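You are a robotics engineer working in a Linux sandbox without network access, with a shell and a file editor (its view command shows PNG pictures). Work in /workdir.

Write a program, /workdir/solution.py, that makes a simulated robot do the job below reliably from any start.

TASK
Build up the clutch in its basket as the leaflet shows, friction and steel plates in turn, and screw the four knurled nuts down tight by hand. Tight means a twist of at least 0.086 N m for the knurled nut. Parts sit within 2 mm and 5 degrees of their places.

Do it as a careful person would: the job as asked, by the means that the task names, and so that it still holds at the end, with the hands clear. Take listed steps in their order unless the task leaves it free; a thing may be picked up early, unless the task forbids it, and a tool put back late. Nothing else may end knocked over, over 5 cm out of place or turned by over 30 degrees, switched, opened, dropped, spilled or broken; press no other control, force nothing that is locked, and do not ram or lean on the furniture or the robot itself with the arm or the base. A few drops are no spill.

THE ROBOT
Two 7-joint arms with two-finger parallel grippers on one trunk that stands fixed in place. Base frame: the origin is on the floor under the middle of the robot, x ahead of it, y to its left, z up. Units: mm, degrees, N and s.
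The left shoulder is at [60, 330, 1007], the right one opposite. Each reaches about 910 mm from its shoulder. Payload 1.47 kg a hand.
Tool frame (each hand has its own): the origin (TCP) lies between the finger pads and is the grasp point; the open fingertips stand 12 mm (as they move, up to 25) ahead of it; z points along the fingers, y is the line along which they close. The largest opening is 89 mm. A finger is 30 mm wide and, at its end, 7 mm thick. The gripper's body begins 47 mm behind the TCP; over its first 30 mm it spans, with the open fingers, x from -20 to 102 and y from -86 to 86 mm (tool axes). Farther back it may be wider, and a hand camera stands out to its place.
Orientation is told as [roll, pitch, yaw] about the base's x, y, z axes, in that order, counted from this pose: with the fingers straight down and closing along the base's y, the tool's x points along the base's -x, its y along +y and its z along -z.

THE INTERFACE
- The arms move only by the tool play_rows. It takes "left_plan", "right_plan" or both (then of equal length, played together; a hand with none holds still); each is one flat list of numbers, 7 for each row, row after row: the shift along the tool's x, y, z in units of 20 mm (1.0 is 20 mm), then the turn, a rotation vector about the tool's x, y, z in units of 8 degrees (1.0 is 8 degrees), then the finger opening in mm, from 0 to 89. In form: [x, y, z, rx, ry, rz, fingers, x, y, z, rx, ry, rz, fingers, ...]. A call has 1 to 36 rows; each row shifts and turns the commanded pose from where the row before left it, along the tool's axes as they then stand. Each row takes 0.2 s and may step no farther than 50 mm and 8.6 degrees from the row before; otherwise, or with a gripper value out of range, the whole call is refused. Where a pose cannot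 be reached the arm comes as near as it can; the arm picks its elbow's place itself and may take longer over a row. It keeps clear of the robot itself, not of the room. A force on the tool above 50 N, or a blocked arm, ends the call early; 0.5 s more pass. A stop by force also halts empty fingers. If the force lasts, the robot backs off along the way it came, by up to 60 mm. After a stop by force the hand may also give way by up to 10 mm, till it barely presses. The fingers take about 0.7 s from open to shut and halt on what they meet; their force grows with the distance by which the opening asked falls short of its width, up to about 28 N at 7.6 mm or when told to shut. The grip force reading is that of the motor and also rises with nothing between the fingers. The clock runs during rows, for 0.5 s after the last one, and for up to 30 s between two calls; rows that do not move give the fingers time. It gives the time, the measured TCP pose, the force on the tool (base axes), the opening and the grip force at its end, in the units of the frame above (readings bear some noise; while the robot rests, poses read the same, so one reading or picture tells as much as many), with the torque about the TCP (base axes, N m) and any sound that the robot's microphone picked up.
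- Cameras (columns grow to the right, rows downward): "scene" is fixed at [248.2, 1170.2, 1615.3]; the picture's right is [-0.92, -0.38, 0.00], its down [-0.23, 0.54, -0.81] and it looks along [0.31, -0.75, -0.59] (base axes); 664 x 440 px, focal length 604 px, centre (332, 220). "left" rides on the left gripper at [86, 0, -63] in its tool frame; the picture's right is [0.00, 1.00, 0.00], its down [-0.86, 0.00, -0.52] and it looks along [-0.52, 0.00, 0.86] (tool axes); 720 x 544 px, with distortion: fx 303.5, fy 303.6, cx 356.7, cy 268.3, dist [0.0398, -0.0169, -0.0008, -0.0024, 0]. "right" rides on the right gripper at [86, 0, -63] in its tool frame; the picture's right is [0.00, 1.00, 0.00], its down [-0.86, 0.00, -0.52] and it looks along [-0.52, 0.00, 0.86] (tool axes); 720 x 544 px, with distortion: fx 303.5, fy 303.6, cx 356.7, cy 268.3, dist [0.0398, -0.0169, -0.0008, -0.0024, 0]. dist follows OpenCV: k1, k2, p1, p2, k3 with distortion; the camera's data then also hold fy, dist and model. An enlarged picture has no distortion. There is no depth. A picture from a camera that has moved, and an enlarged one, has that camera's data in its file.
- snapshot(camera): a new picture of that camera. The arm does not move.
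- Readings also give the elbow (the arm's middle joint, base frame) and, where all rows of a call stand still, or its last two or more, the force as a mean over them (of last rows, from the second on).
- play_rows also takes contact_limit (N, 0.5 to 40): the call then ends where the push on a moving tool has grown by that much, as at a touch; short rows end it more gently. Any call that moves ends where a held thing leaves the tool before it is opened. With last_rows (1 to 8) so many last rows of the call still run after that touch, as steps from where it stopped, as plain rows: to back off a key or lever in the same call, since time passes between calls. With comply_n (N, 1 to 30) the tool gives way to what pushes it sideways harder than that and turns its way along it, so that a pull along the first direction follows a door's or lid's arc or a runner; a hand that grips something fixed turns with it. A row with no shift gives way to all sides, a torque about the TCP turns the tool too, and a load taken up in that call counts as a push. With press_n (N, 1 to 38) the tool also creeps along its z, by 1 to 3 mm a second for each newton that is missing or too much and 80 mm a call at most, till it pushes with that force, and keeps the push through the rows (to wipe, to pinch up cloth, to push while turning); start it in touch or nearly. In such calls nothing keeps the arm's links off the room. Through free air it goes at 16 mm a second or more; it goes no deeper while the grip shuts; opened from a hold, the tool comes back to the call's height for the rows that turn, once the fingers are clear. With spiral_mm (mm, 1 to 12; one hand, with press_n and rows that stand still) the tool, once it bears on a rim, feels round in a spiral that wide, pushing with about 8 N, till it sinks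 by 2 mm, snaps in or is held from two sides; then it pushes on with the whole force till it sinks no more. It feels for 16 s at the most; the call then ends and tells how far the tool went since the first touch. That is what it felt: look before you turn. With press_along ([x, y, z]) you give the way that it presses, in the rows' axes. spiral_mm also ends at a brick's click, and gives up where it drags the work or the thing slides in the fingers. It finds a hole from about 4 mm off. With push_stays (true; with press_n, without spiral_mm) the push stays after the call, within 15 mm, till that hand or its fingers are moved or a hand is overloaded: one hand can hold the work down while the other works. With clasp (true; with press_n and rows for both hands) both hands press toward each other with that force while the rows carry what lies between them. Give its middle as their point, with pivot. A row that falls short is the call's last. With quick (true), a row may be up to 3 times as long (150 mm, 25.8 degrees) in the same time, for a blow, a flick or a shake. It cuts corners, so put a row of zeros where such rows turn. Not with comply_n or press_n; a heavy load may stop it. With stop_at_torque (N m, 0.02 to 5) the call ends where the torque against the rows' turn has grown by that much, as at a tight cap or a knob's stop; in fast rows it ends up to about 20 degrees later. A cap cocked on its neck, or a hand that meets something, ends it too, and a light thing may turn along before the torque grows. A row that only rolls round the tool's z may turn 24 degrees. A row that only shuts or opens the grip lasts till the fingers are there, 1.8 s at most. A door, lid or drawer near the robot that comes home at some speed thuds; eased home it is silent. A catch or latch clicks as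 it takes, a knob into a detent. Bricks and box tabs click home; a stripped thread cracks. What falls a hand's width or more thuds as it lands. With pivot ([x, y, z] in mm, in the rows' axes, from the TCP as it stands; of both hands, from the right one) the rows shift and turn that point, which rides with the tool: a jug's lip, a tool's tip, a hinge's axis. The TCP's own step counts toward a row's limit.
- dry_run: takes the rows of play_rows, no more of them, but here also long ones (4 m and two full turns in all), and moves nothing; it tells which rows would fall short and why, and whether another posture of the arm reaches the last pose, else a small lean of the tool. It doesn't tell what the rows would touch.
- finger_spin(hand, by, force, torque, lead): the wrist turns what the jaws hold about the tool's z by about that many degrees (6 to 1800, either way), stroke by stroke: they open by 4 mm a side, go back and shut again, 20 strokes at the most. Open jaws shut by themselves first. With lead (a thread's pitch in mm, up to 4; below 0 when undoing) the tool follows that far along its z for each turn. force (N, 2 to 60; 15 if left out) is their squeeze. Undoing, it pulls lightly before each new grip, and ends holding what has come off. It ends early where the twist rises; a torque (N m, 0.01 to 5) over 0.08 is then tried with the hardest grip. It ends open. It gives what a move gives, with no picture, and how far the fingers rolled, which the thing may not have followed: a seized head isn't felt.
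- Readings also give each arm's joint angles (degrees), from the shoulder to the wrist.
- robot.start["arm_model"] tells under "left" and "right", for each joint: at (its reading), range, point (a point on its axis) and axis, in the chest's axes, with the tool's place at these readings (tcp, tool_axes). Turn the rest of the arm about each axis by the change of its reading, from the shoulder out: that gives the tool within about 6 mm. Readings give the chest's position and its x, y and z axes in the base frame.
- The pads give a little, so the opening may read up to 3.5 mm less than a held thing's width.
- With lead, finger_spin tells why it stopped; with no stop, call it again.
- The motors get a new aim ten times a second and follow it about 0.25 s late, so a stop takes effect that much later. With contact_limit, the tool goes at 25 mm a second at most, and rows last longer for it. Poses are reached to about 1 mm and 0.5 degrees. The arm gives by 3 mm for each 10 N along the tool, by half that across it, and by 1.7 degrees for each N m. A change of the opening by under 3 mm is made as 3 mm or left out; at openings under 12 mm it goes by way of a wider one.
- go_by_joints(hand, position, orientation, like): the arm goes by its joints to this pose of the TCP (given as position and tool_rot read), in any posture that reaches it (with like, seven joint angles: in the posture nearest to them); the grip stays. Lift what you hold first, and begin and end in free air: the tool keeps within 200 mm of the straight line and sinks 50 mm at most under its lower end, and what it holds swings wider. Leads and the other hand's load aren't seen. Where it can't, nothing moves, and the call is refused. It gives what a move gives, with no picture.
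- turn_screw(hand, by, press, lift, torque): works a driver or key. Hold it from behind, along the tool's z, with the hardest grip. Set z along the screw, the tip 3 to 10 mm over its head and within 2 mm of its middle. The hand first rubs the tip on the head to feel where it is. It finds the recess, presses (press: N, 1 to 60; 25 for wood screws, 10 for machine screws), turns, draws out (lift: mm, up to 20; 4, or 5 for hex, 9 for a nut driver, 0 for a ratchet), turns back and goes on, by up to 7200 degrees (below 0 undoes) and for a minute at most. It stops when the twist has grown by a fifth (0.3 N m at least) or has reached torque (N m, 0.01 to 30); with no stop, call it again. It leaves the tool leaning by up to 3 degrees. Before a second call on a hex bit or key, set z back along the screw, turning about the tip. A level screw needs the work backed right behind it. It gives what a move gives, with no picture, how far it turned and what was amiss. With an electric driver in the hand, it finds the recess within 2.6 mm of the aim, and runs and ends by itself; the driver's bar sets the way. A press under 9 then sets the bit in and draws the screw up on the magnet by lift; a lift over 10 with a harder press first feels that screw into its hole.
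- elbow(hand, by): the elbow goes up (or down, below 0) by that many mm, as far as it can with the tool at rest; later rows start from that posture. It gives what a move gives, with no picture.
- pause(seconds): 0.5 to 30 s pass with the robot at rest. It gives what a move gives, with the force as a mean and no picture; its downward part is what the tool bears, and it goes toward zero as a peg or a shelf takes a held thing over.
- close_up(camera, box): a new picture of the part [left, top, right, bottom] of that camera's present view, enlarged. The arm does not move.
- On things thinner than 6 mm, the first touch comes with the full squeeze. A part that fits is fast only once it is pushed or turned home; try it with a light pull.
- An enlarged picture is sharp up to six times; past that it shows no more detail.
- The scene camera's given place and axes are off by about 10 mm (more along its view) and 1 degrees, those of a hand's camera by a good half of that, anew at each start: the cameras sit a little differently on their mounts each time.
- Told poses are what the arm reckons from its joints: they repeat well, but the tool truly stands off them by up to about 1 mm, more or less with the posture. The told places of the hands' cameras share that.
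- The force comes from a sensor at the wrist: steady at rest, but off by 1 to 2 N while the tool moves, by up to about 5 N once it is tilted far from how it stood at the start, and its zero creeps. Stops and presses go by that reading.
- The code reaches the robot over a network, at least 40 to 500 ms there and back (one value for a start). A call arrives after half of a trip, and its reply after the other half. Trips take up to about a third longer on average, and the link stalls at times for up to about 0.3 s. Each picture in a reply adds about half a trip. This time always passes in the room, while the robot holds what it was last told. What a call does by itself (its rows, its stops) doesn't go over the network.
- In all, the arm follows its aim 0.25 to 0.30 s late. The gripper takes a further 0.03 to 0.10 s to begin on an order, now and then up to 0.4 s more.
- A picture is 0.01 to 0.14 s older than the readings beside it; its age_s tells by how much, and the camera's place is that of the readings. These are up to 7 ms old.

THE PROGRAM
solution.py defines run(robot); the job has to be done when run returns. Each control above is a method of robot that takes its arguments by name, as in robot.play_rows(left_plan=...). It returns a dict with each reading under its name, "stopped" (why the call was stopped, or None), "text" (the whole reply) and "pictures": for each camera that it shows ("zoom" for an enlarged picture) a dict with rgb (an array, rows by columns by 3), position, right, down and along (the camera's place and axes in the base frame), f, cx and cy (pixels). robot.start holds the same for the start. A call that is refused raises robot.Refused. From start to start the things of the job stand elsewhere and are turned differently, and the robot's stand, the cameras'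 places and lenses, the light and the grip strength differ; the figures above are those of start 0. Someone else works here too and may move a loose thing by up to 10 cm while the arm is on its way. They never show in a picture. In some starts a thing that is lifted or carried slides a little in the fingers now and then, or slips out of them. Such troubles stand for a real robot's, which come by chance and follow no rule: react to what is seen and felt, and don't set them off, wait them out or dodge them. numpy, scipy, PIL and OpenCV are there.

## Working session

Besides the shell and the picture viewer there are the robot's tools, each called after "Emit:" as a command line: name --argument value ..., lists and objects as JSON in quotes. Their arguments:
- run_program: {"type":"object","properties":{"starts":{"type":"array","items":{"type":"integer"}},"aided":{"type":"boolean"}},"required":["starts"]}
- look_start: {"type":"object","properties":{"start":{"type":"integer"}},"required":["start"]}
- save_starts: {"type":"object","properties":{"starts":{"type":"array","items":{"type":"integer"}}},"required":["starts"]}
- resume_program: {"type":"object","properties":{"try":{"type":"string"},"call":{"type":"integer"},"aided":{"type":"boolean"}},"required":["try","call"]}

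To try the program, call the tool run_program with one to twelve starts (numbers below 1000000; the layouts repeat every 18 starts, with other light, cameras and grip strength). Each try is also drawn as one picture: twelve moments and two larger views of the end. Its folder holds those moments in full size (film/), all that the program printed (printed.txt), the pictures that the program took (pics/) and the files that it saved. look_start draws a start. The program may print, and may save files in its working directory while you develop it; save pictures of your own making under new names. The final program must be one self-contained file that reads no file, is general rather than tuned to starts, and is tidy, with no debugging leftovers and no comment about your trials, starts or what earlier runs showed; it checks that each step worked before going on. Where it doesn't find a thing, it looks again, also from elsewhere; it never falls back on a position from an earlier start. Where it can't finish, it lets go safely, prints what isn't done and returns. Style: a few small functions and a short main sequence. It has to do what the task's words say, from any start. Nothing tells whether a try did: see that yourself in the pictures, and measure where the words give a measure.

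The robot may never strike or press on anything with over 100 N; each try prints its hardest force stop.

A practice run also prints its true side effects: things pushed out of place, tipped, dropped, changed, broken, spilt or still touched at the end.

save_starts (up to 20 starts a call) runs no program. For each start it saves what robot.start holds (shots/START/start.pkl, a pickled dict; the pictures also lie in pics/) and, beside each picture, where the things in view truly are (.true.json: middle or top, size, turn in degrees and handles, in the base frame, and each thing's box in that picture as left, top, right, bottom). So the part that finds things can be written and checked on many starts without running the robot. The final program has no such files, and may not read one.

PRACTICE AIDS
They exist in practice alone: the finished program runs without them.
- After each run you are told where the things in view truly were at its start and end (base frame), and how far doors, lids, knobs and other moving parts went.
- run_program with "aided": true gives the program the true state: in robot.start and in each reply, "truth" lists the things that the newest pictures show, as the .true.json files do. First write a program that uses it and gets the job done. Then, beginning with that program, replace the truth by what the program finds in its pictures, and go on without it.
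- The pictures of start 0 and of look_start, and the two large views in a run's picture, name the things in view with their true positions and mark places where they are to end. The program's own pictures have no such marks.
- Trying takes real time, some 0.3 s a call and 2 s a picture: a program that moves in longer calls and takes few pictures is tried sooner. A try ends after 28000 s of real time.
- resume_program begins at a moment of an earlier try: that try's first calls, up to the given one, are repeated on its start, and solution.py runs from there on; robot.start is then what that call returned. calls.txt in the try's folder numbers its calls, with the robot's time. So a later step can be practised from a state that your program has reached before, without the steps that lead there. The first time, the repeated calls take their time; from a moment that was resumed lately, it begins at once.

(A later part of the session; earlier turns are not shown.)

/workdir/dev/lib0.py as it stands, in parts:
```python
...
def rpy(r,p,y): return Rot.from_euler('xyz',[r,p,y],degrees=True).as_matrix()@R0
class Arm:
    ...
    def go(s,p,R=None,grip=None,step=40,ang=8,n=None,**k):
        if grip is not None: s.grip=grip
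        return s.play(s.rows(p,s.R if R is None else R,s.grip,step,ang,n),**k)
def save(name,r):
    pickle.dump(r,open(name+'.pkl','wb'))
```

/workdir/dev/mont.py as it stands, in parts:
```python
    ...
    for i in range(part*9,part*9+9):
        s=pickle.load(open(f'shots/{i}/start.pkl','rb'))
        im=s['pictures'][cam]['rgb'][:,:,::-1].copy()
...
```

View /workdir/runs/003_start0/pics/002_left.png

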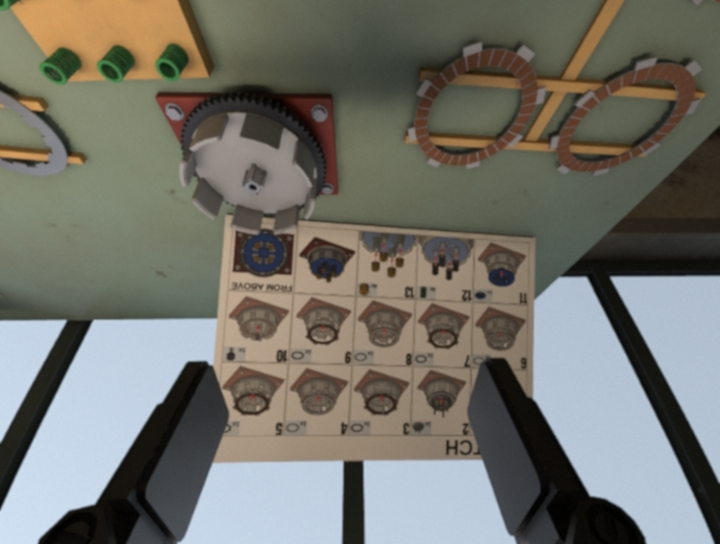

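View /workdir/runs/003_start0/pics/004_left.png

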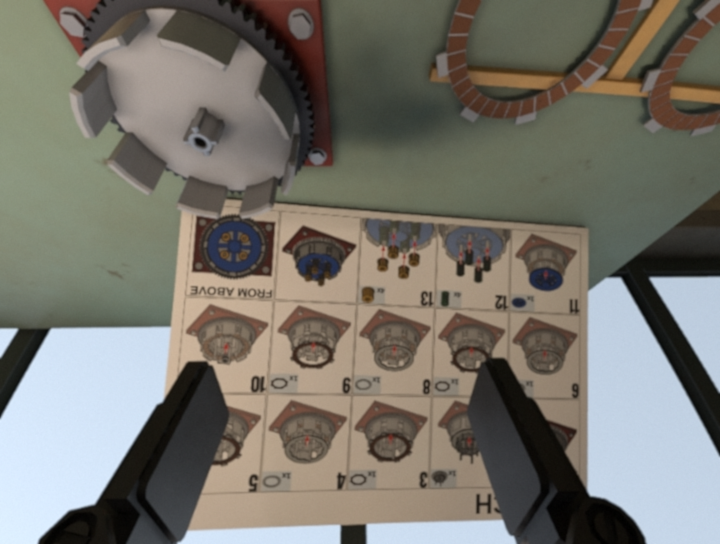

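```bash
cd /workdir; cat dev/lib0.py > solution.py; cat >> solution.py <<'E'
def proj(c,P):
    d=np.asarray(P,float)-c['position']; x=d@c['right']/(d@c['along']); y=d@c['down']/(d@c['along'])
    return np.array([c['cx']+c['f']*x,c['cy']+c['f']*y])
def view(robot,A,P,dist,tilt,yaw,size,name,grip=89):
    R=rpy(0,31.2-tilt,yaw)
    al=R@np.array([-0.518,0,0.855])
    cam=np.array(P,float)-al*dist
    A.go(cam-R@np.array([86,0,-63.]),R,grip=grip)
    h=size/2/dist*303
    r=robot.close_up(camera=A.side,box=[357-h*1.32,268-h,357+h*1.32,268+h]); save(name,r); print(name,A.p,r['text'])
def run(robot):
    L=Arm(robot,'left'); Rr=Arm(robot,'right')
    r=L.go([740,250,1020],rpy(0,-35,0))
    r=robot.snapshot(camera='left'); save('leaf',r)
    L.go([700,250,1000],rpy(0,-25,0))
    for y in [215,290,360]:
      for x in [215,325,430]:
        r=robot.close_up(camera='left',box=[x,y,x+120,y+90])
    B=[790,170,770]
    view(robot,L,B,260,0,0,190,'basket_top')
    view(robot,L,B,260,50,0,190,'basket_side')
    view(robot,L,[611,217,770],240,0,0,130,'hub_top')
    view(robot,L,[611,217,770],240,55,0,130,'hub_side')
    view(robot,L,[602,371,751],240,0,0,150,'fr_top')
    view(robot,L,[602,371,751],240,55,0,150,'fr_side')
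    view(robot,L,[653,83,765],240,0,0,150,'block_top')
    view(robot,L,[653,83,765],240,55,0,120,'block_side')
    L.go([500,350,1050],rpy(0,0,0))
    view(robot,Rr,[618,-57,750],240,0,0,150,'st_top')
    view(robot,Rr,[618,-57,750],240,55,0,150,'st_side')
    view(robot,Rr,[745,-213,760],240,0,0,130,'pp_top')
    view(robot,Rr,[745,-213,760],240,55,0,130,'pp_side')
E
```

```text
(no output)
```

Emit:
run_program --starts '[0]' --aided true

```text
start 0: the program ran to its end; ended at 43 s after 37 calls; force stops 0; side effects: none; picture: runs/004_start0/film.png
truly, at the start (base frame, mm): clutch hub middle [611.0, 217.0, 769.0], turned -83.0 degrees; friction plate middle [602.0, 371.0, 751.0], turned -72.0 degrees; steel plate middle [618.0, -57.0, 750.0], turned -90.0 degrees; friction plate middle [612.0, 510.0, 751.0], turned -72.0 degrees; steel plate middle [602.0, -196.0, 750.0], turned -76.0 degrees; friction plate middle [745.0, 360.0, 751.0], turned -72.0 degrees; steel plate middle [761.0, -74.0, 750.0], turned -62.0 degrees; friction plate middle [756.0, 500.0, 751.0], turned -72.0 degrees; pressure plate middle [745.0, -213.0, 760.0], turned -87.0 degrees; clutch lifter middle [653.0, 83.0, 755.0], turned -88.0 degrees; clutch spring middle [654.0, 43.0, 770.0], turned -88.0 degrees; clutch spring middle [695.0, 124.0, 770.0], turned -88.0 degrees; clutch spring middle [697.0, 84.0, 770.0], turned -88.0 degrees; clutch spring middle [698.0, 44.0, 770.0], turned -88.0 degrees; knurled nut middle [607.0, 121.0, 765.0], turned -178.0 degrees; knurled nut middle [609.0, 81.0, 765.0], turned -178.0 degrees
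truly, at the end (base frame, mm): clutch hub middle [611.0, 217.0, 769.0], turned -83.0 degrees; friction plate middle [602.0, 371.0, 751.0], turned -72.0 degrees; steel plate middle [618.0, -57.0, 750.0], turned -90.0 degrees; friction plate middle [612.0, 510.0, 751.0], turned -72.0 degrees; steel plate middle [602.0, -196.0, 750.0], turned -76.0 degrees; friction plate middle [745.0, 360.0, 751.0], turned -72.0 degrees; steel plate middle [761.0, -74.0, 750.0], turned -62.0 degrees; friction plate middle [756.0, 500.0, 751.0], turned -72.0 degrees; pressure plate middle [745.0, -213.0, 760.0], turned -87.0 degrees; clutch lifter middle [653.0, 83.0, 755.0], turned -88.0 degrees; clutch spring middle [654.0, 43.0, 770.0], turned -88.0 degrees; clutch spring middle [695.0, 124.0, 770.0], turned -88.0 degrees; clutch spring middle [697.0, 84.0, 770.0], turned -88.0 degrees; clutch spring middle [698.0, 44.0, 770.0], turned -88.0 degrees; knurled nut middle [607.0, 121.0, 765.0], turned -178.0 degrees; knurled nut middle [609.0, 81.0, 765.0], turned -178.0 degrees
basket_top [752.8 218.4 972.3] 2.48 times; it has an f, cx and cy of its own
basket_side [691.9 169.6 905.3] 2.48 times; it has an f, cx and cy of its own
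hub_top [658.1 209.5 910.1] 3.34 times; it has an f, cx and cy of its own
hub_side [517.5 214.9 884.5] 3.34 times; it has an f, cx and cy of its own
fr_top [637.3 365.7 891.1] 2.90 times; it has an f, cx and cy of its own
fr_side [509.7 371.2 865.5] 2.90 times; it has an f, cx and cy of its own
block_top [654.3 143.6 899.6] 2.90 times; it has an f, cx and cy of its own
block_side [560.4  84.  878.7] 3.61 times; it has an f, cx and cy of its own
st_top [598.8 -69.8 934.5] 2.90 times; it has an f, cx and cy of its own
st_side [525.6 -57.1 865.1] 2.90 times; it has an f, cx and cy of its own
pp_top [ 695.3 -159.9  888.8] 3.34 times; it has an f, cx and cy of its own
pp_side [ 652.8 -211.6  875.6] 3.34 times; it has an f, cx and cy of its own
```

```bash
cd /workdir; ls runs/004_start0/pics | grep png; python3 - <<'E'
import cv2,glob,numpy as np
f=sorted(glob.glob('runs/004_start0/pics/*zoom.png'))
ims=[cv2.resize(cv2.imread(x),(720,540)) for x in f]
m=np.vstack([np.hstack(ims[r*3:r*3+3]) for r in range(3)])
cv2.imwrite('dev/leaf.png',m[::-1,::-1])
o=ims[9:]
cv2.imwrite('dev/p1.png',np.vstack([np.hstack(o[r*2:r*2+2]) for r in range(3)]))
cv2.imwrite('dev/p2.png',np.vstack([np.hstack(o[r*2:r*2+2]) for r in range(3,6)]))
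E
```

```text
000_left.png
000_right.png
000_scene.png
002_left.png
004_zoom.png
005_zoom.png
006_zoom.png
008_zoom.png
009_zoom.png
010_zoom.png
011_zoom.png
012_zoom.png
013_zoom.png
015_zoom.png
018_zoom.png
020_zoom.png
023_zoom.png
025_zoom.png
028_zoom.png
030_zoom.png
033_zoom.png
037_zoom.png
039_zoom.png
042_zoom.png
044_zoom.png
```

View /workdir/dev/leaf.png

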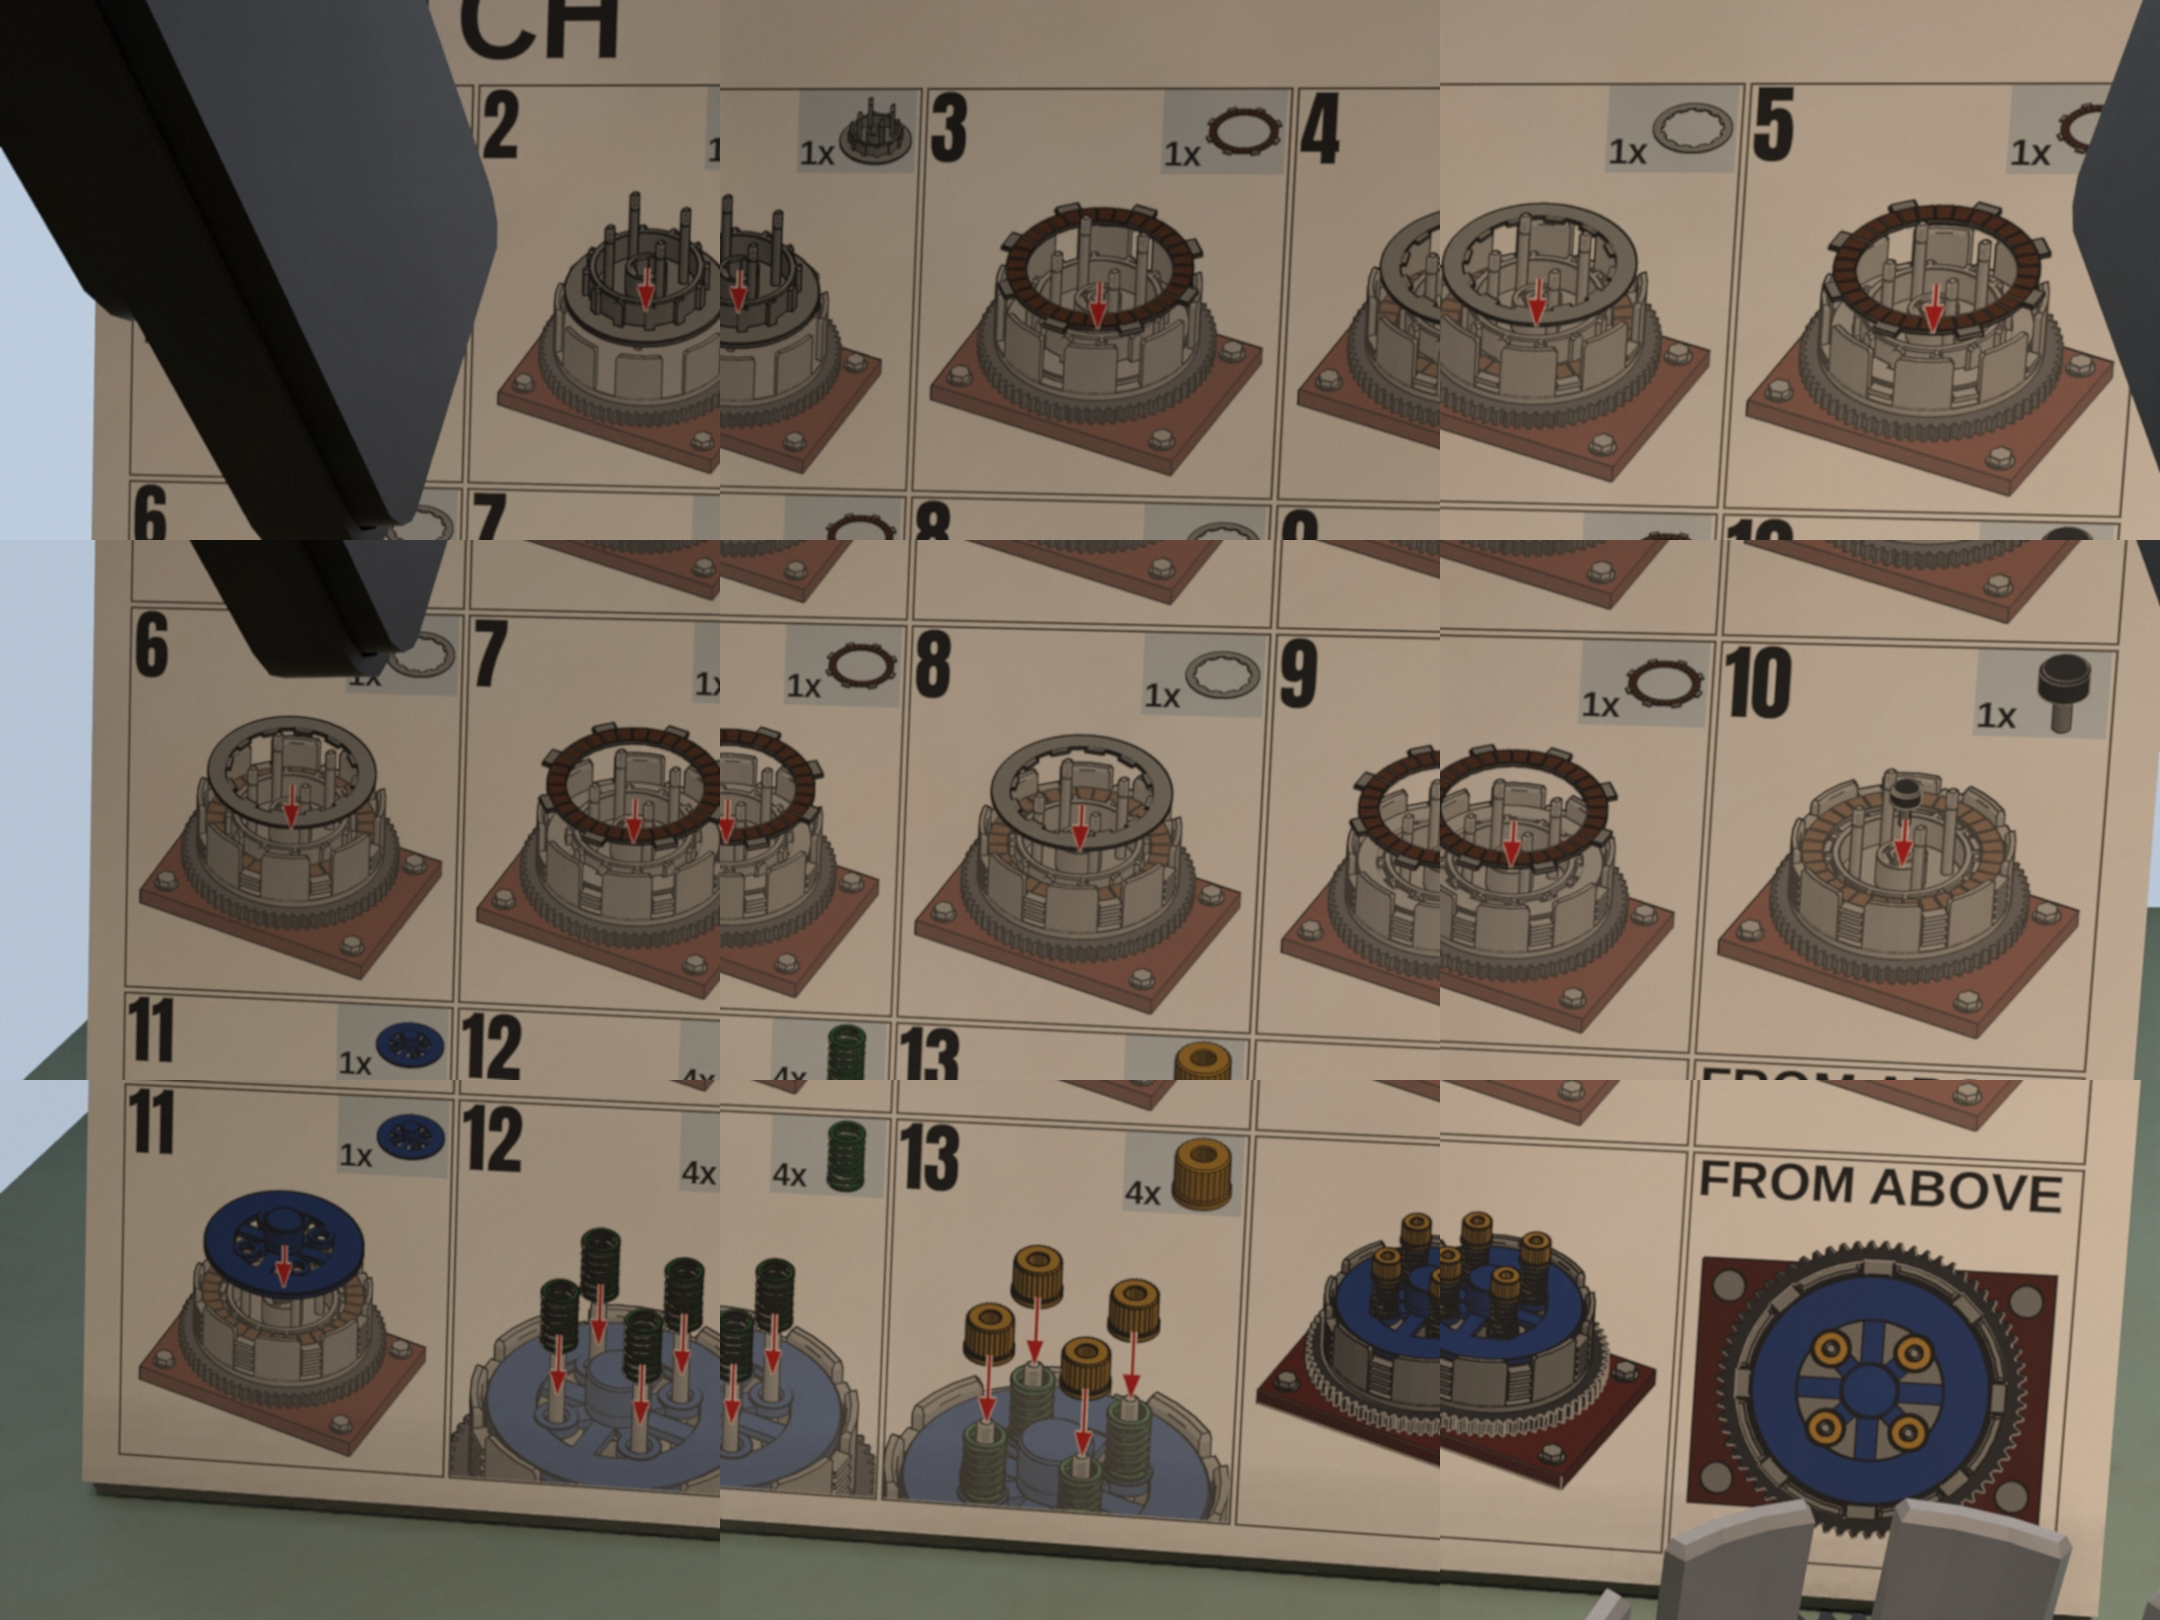

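View /workdir/dev/p1.png

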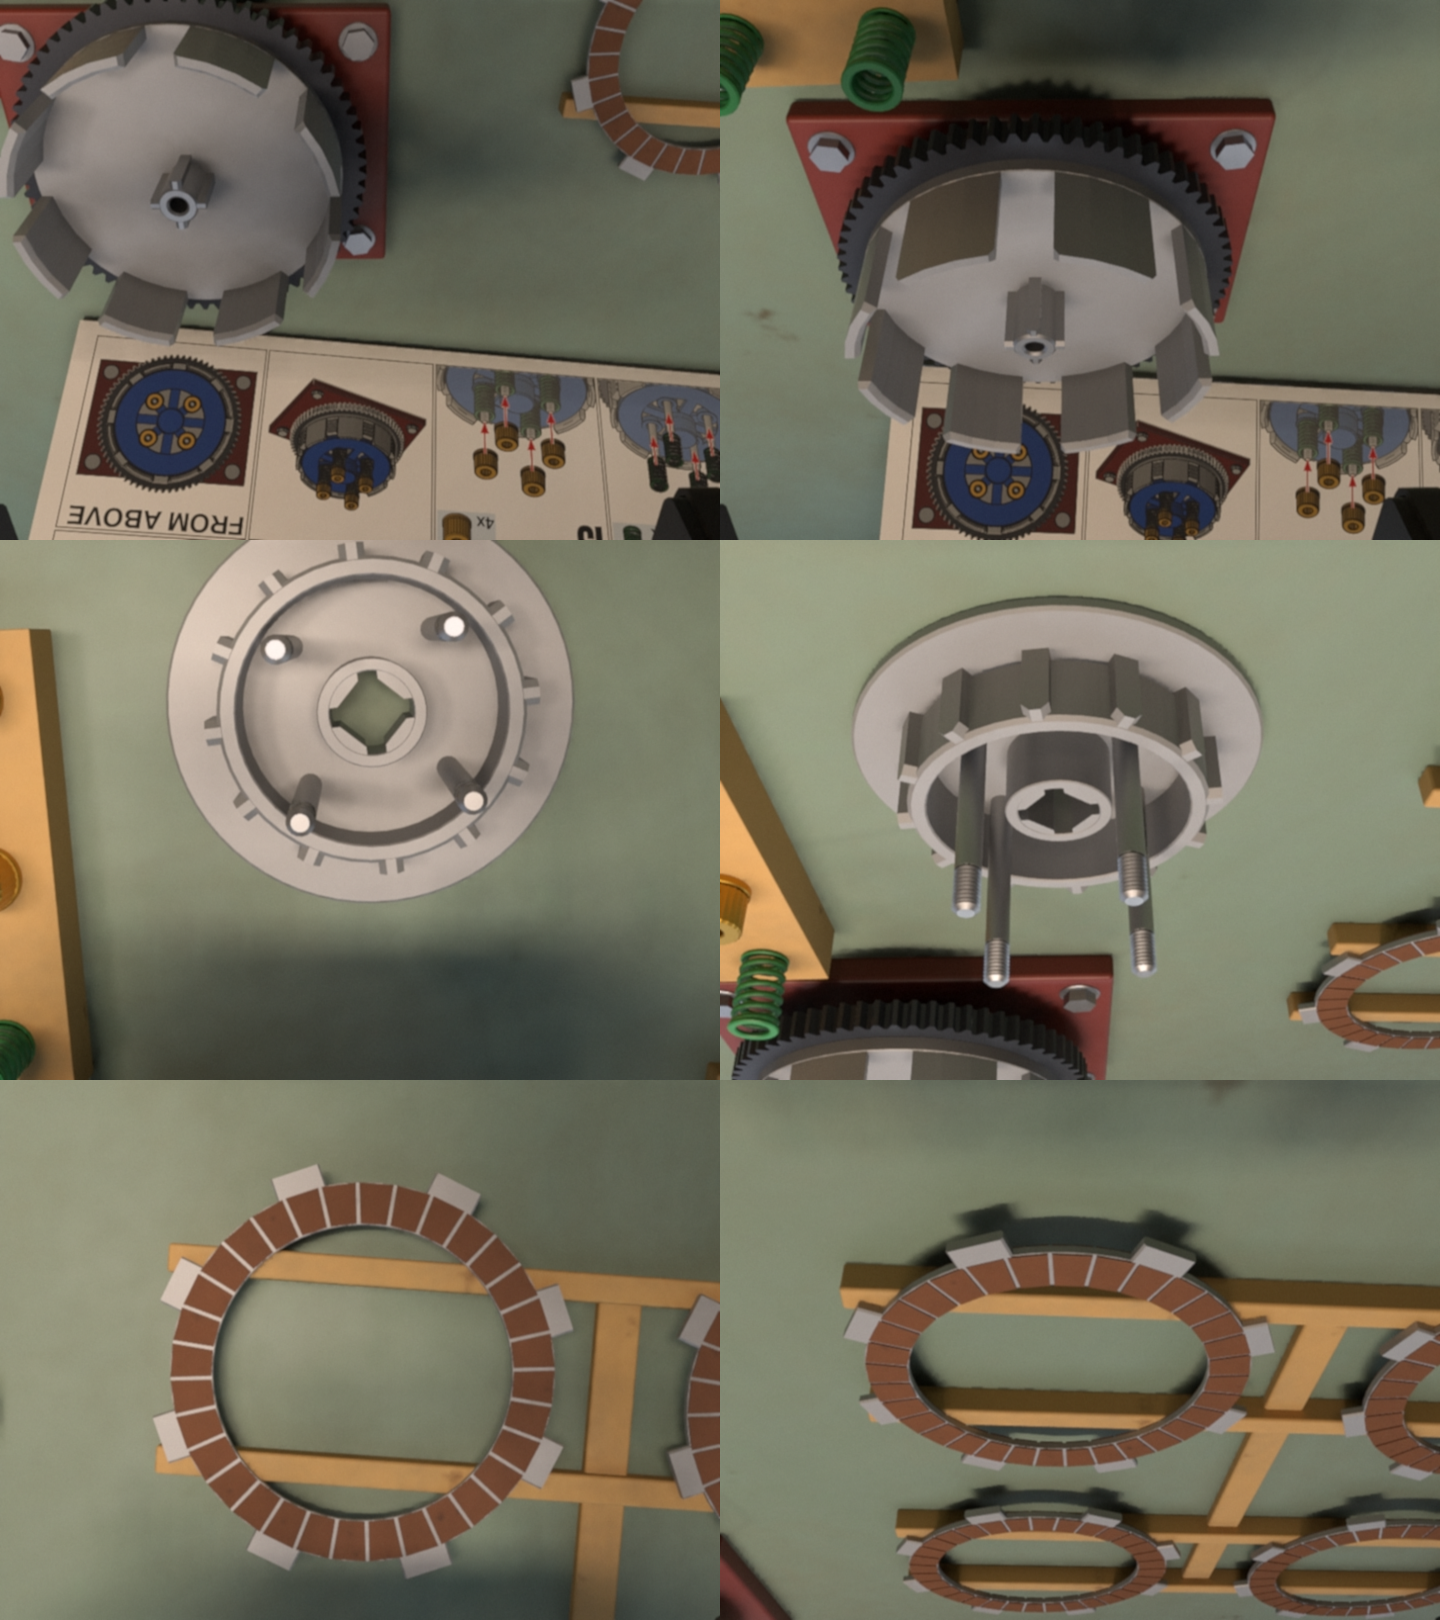

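View /workdir/dev/p2.png

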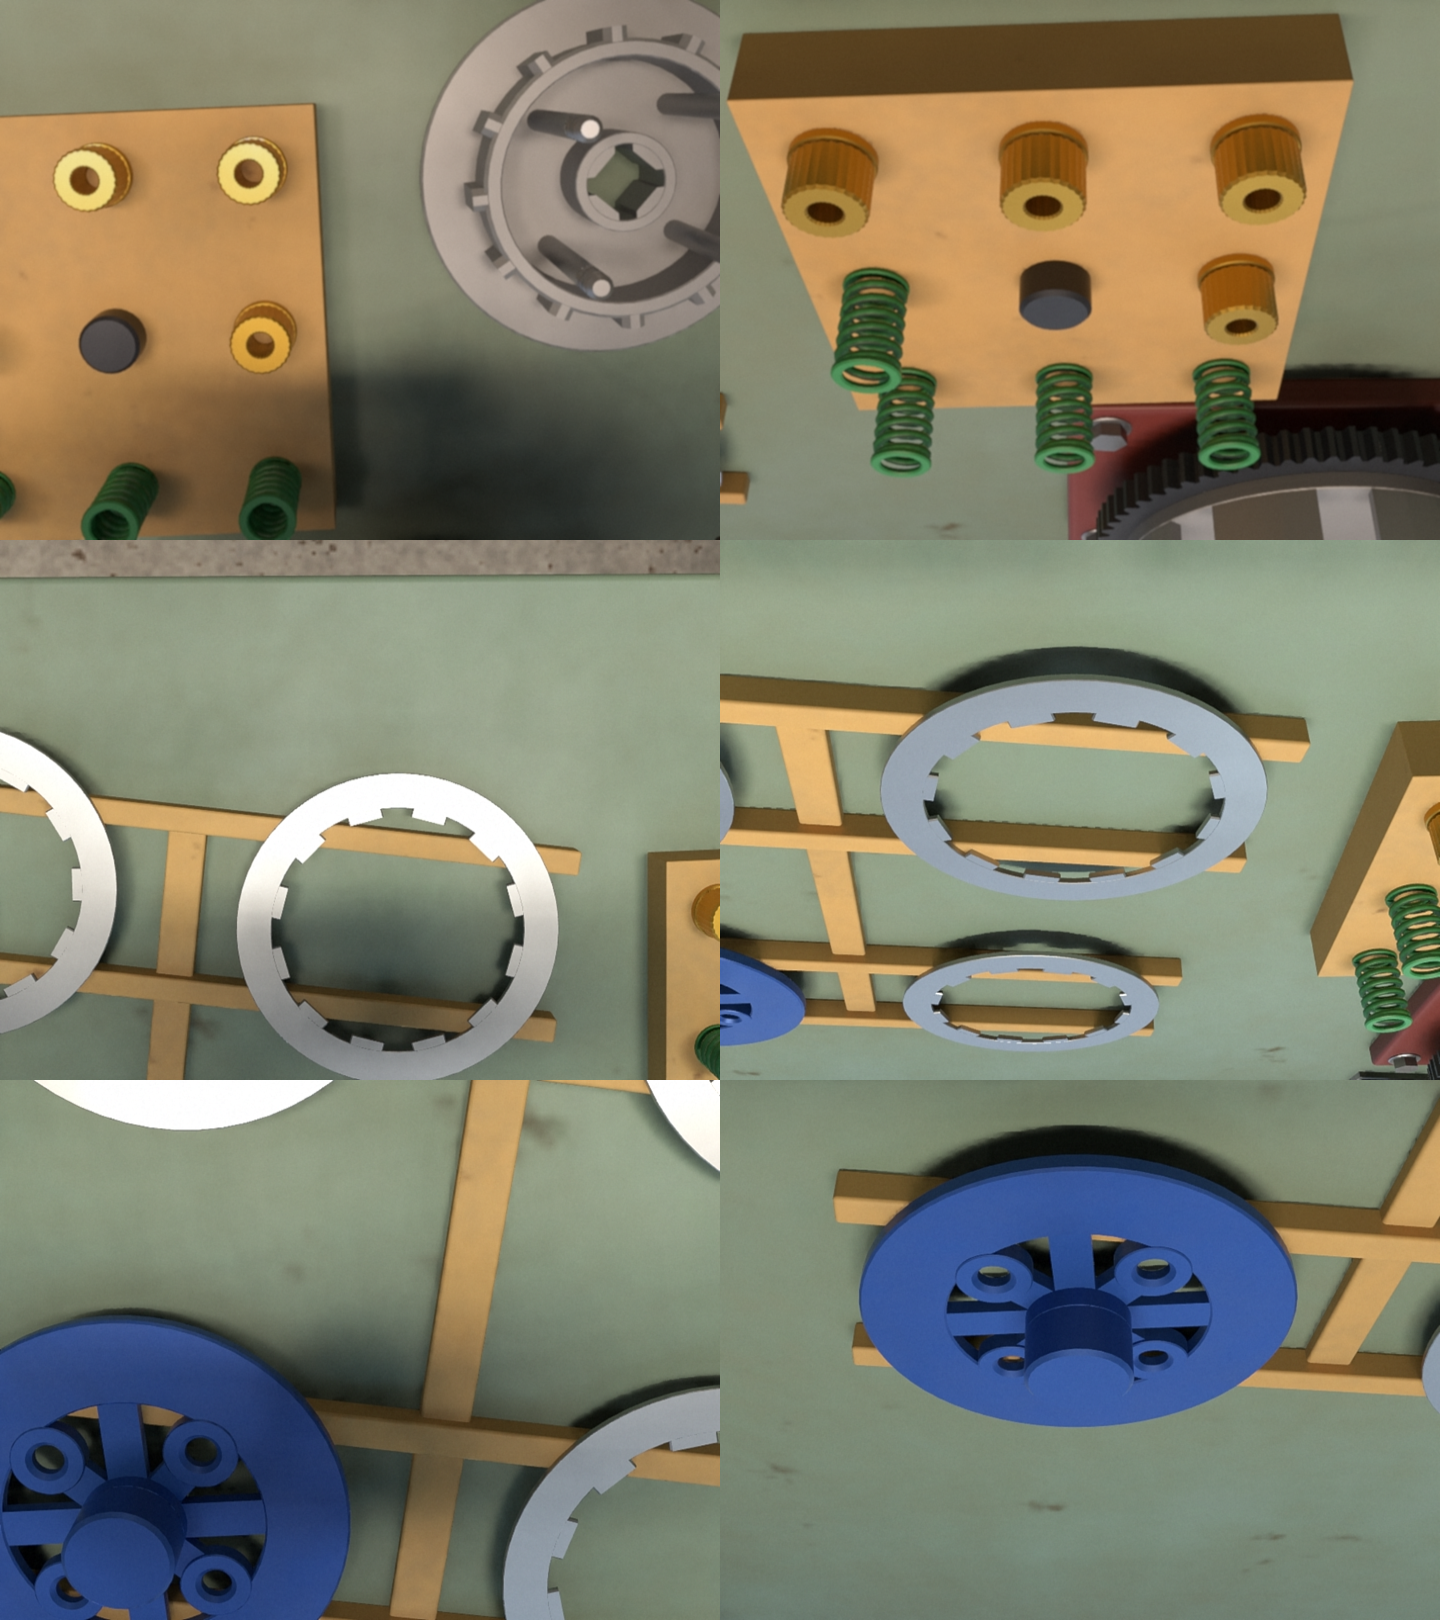

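```bash
cd /workdir; cat > dev/geo.py <<'E'
import numpy as np, cv2, pickle, json
def ray(c,uv):
    uv=np.atleast_2d(np.asarray(uv,float))
    if 'dist' in c:
        K=np.array([[c['f'],0,c['cx']],[0,c['fy'],c['cy']],[0,0,1]])
        n=cv2.undistortPoints(uv[:,None],K,np.array(c['dist'],float))[:,0]
    else: n=(uv-[c['cx'],c['cy']])/c['f']
    return n[:,:1]*c['right']+n[:,1:]*c['down']+c['along']
def onz(c,uv,z):
    d=ray(c,uv); return c['position']+d*((z-c['position'][2])/d[:,2])[:,None]
def proj(c,P):
    d=np.asarray(P,float)-c['position']; w=d@c['along']; x=d@c['right']/w; y=d@c['down']/w
    if 'dist' in c:
        k1,k2,p1,p2,k3=c['dist']; r2=x*x+y*y; k=1+k1*r2+k2*r2**2+k3*r2**3
        x,y=x*k+2*p1*x*y+p2*(r2+2*x*x), y*k+p1*(r2+2*y*y)+2*p2*x*y
    return np.stack([c['cx']+c['f']*x,c['cy']+c.get('fy',c['f'])*y],-1)
def ortho(c,z,x0,x1,y0,y1,s):
    """rows: x decreasing, cols: y decreasing"""
    X,Y=np.meshgrid(np.arange(x1,x0,-1/s),np.arange(y1,y0,-1/s),indexing='ij')
    uv=proj(c,np.stack([X,Y,np.full_like(X,z)],-1)).astype(np.float32)
    return cv2.remap(c['rgb'],uv[...,0],uv[...,1],cv2.INTER_LINEAR)
def load(f):
    c=json.load(open(f[:-4]+'.json'))
    for k in ['position','right','down','along']: c[k]=np.array(c[k],float)
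    c['rgb']=cv2.imread(f)[:,:,::-1].copy(); return c
E
python3 - <<'E'
import sys; sys.path.insert(0,'dev')
from geo import *
ims=[]
for i in range(18):
    s=pickle.load(open(f'shots/{i}/start.pkl','rb'))
    c=s['pictures']['scene']
    im=ortho(c,750,500,1000,-350,620,0.65).copy()
    for x in range(500,1001,100): cv2.line(im,(0,int((1000-x)*.65)),(10,int((1000-x)*.65)),(255,0,0))
    for sy in (330,-330): cv2.circle(im,(int((620-sy)*.65),int((1000-60)*.65)),int(725*.65),(255,255,0))
    cv2.putText(im,str(i),(10,30),0,1,(255,0,0),2)
    ims.append(im[:,:,::-1])
    m=s['arm_model']['left']; P=np.array(m['point']); print(i,P[0],np.linalg.norm(P[3]-P[0]).round(1),np.linalg.norm(P[4]-P[3]).round(1),np.linalg.norm(P[6]-P[4]).round(1),np.linalg.norm(m['tcp']-P[6]).round(1), s['pictures']['left']['f'],s['pictures']['left']['dist'])
cv2.imwrite('dev/o.png',np.vstack([np.hstack(ims[r*3:r*3+3]) for r in range(6)]))
E
grep -n "STOP\|short" runs/004_start0/printed.txt
```

```text
0 [ 60. 330.   0.] 297.7 351.2 123.2 149.8 303.5 [ 0.0398 -0.0169 -0.0008 -0.0024  0.    ]
1 [ 60. 330.   0.] 297.7 351.1 123.3 149.8 303.5 [ 0.0398 -0.0169 -0.0008 -0.0024  0.    ]
2 [ 60. 330.   0.] 297.6 351.2 123.3 149.8 303.5 [ 0.0398 -0.0169 -0.0008 -0.0024  0.    ]
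3 [ 60. 330.   0.] 297.7 351.2 123.3 149.8 303.5 [ 0.0398 -0.0169 -0.0008 -0.0024  0.    ]
4 [ 60. 330.   0.] 297.7 351.2 123.2 149.8 303.5 [ 0.0398 -0.0169 -0.0008 -0.0024  0.    ]
5 [ 60. 330.   0.] 297.7 351.1 123.2 149.8 303.5 [ 0.0398 -0.0169 -0.0008 -0.0024  0.    ]
6 [ 60. 330.   0.] 297.7 351.2 123.2 149.8 303.5 [ 0.0398 -0.0169 -0.0008 -0.0024  0.    ]
7 [ 60. 330.   0.] 297.7 351.3 123.2 149.8 303.5 [ 0.0398 -0.0169 -0.0008 -0.0024  0.    ]
8 [ 60. 330.   0.] 297.7 351.2 123.2 149.8 303.5 [ 0.0398 -0.0169 -0.0008 -0.0024  0.    ]
9 [ 60. 330.   0.] 297.6 351.1 123.3 149.8 303.5 [ 0.0398 -0.0169 -0.0008 -0.0024  0.    ]
10 [ 60. 330.   0.] 297.7 351.2 123.2 149.8 303.5 [ 0.0398 -0.0169 -0.0008 -0.0024  0.    ]
11 [ 60. 330.   0.] 297.7 351.1 123.2 149.8 303.5 [ 0.0398 -0.0169 -0.0008 -0.0024  0.    ]
12 [ 60. 330.   0.] 297.7 351.1 123.2 149.8 303.5 [ 0.0398 -0.0169 -0.0008 -0.0024  0.    ]
13 [ 60. 330.   0.] 297.7 351.2 123.2 149.8 303.5 [ 0.0398 -0.0169 -0.0008 -0.0024  0.    ]
14 [ 60. 330.   0.] 297.6 351.1 123.2 149.8 303.5 [ 0.0398 -0.0169 -0.0008 -0.0024  0.    ]
15 [ 60. 330.   0.] 297.7 351.2 123.3 149.8 303.5 [ 0.0398 -0.0169 -0.0008 -0.0024  0.    ]
16 [ 60. 330.   0.] 297.7 351.1 123.2 149.8 303.5 [ 0.0398 -0.0169 -0.0008 -0.0024  0.    ]
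17 [ 60. 330.   0.] 297.6 351.1 123.2 149.8 303.5 [ 0.0398 -0.0169 -0.0008 -0.0024  0.    ]
```

View /workdir/dev/o.png

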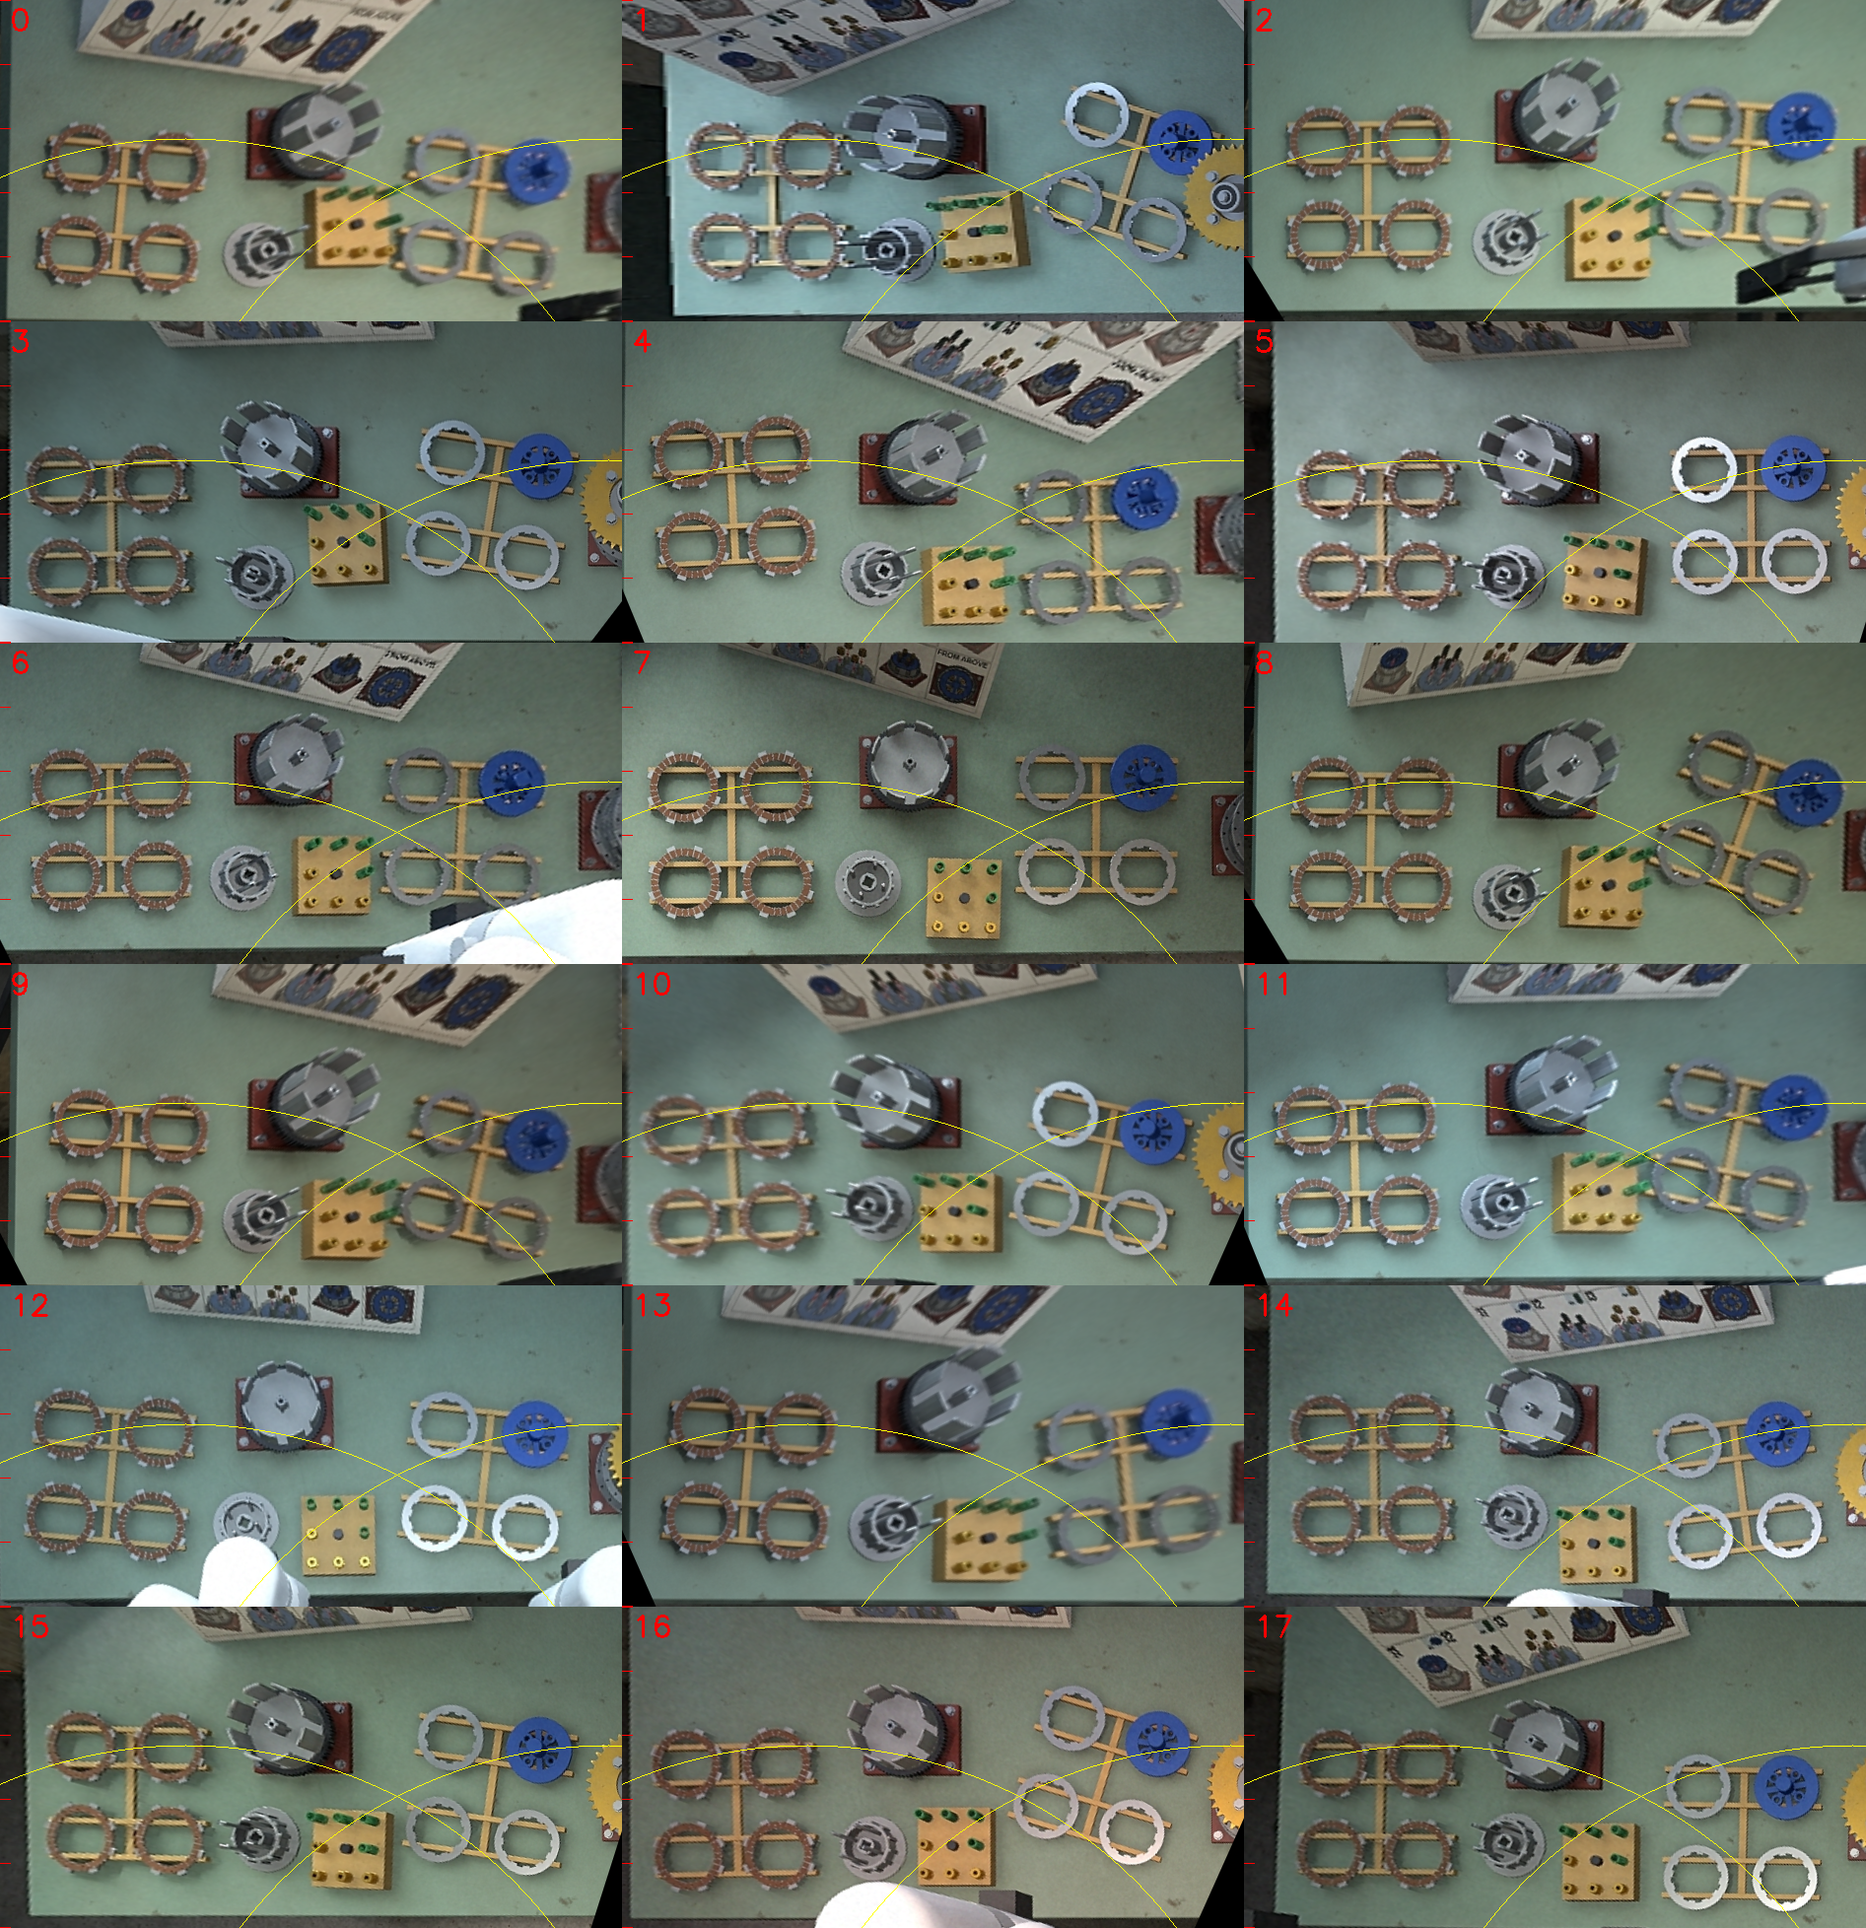

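```bash
cd /workdir; cat >> dev/lib0.py <<'E'
def lean(az,th):
    """tool leaning outward by th toward azimuth az, camera on the far side"""
    return rpy(0,th,180+az)
def proj(c,P):
    d=np.asarray(P,float)-c['position']; x=d@c['right']/(d@c['along']); y=d@c['down']/(d@c['along'])
    return np.array([c['cx']+c['f']*x,c['cy']+c['f']*y])
def view(robot,A,P,dist,R,size,name,grip=89):
    al=R@np.array([-0.518,0,0.855])
    cam=np.array(P,float)-al*dist
    goal=cam-R@np.array([86,0,-63.])
    A.go(goal,R,grip=grip)
    h=size/2/dist*303
    r=robot.close_up(camera=A.side,box=[357-h*1.32,268-h,357+h*1.32,268+h]); save(name,r); print(name,(A.p-goal).round(1),A.r[A.side+'_joint angles'],r['text'])
E
cat dev/lib0.py > solution.py; cat >> solution.py <<'E'
def run(robot):
    L=Arm(robot,'left'); Rr=Arm(robot,'right')
    L.go([480,400,1080],rpy(0,0,80))
    sc=robot.start['pictures']['scene']
    P=np.array([520,600,1130.]); v=P-sc['position']; v/=np.linalg.norm(v)
    z=np.array([0,0,-1.]); z=z-v*(z@v); z/=np.linalg.norm(z)
    u=proj(sc,P-z*25); box=[u[0]-66,u[1]-44,u[0]+66,u[1]+44]
    R=np.column_stack([v,np.cross(z,v),z])
    for g in (89,60,16,0):
        L.go(P,R,grip=g); L.go(P,R,n=4); print(L.p,L.r['left_gripper_width'],L.r['left_grip_force']);save(f'fx{g}',{**L.r,**robot.close_up(camera='scene',box=box)}); save(f'own{g}',robot.snapshot(camera='left'))
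    R=np.column_stack([np.cross(-v,z),-v,z])
    if R[0,0]<0: R=R*[-1,-1,1]
    for g in (89,16):
        L.go(P,R,grip=g); L.go(P,R,n=4); print(L.p,L.r['left_joint angles']);save(f'fy{g}',{**L.r,**robot.close_up(camera='scene',box=box)})
    L.go([600,300,1000],lean(-13,0),grip=89)
    print(L.r['text'])
    for th in (0,5,10,15,20):
        rows=L.rows([785,165,840],lean(-13,th),89,n=12)
        print(th,robot.dry_run(left_plan=[float(x) for r in rows for x in r])['text'])
    B=[785,165,790]
    view(robot,L,B,240,lean(-13,31),150,'b1')
    view(robot,L,B,240,lean(-13,20),150,'b2')
    view(robot,L,B,240,lean(-53,30),150,'b3')
    view(robot,L,B,240,lean(27,30),150,'b4')
    view(robot,L,B,240,lean(-13,60),150,'b5')
    view(robot,L,B,240,lean(-13,80),150,'b6')
    view(robot,L,[785,165,800],200,lean(-13,31),40,'b7')
E
```

```text
(no output)
```

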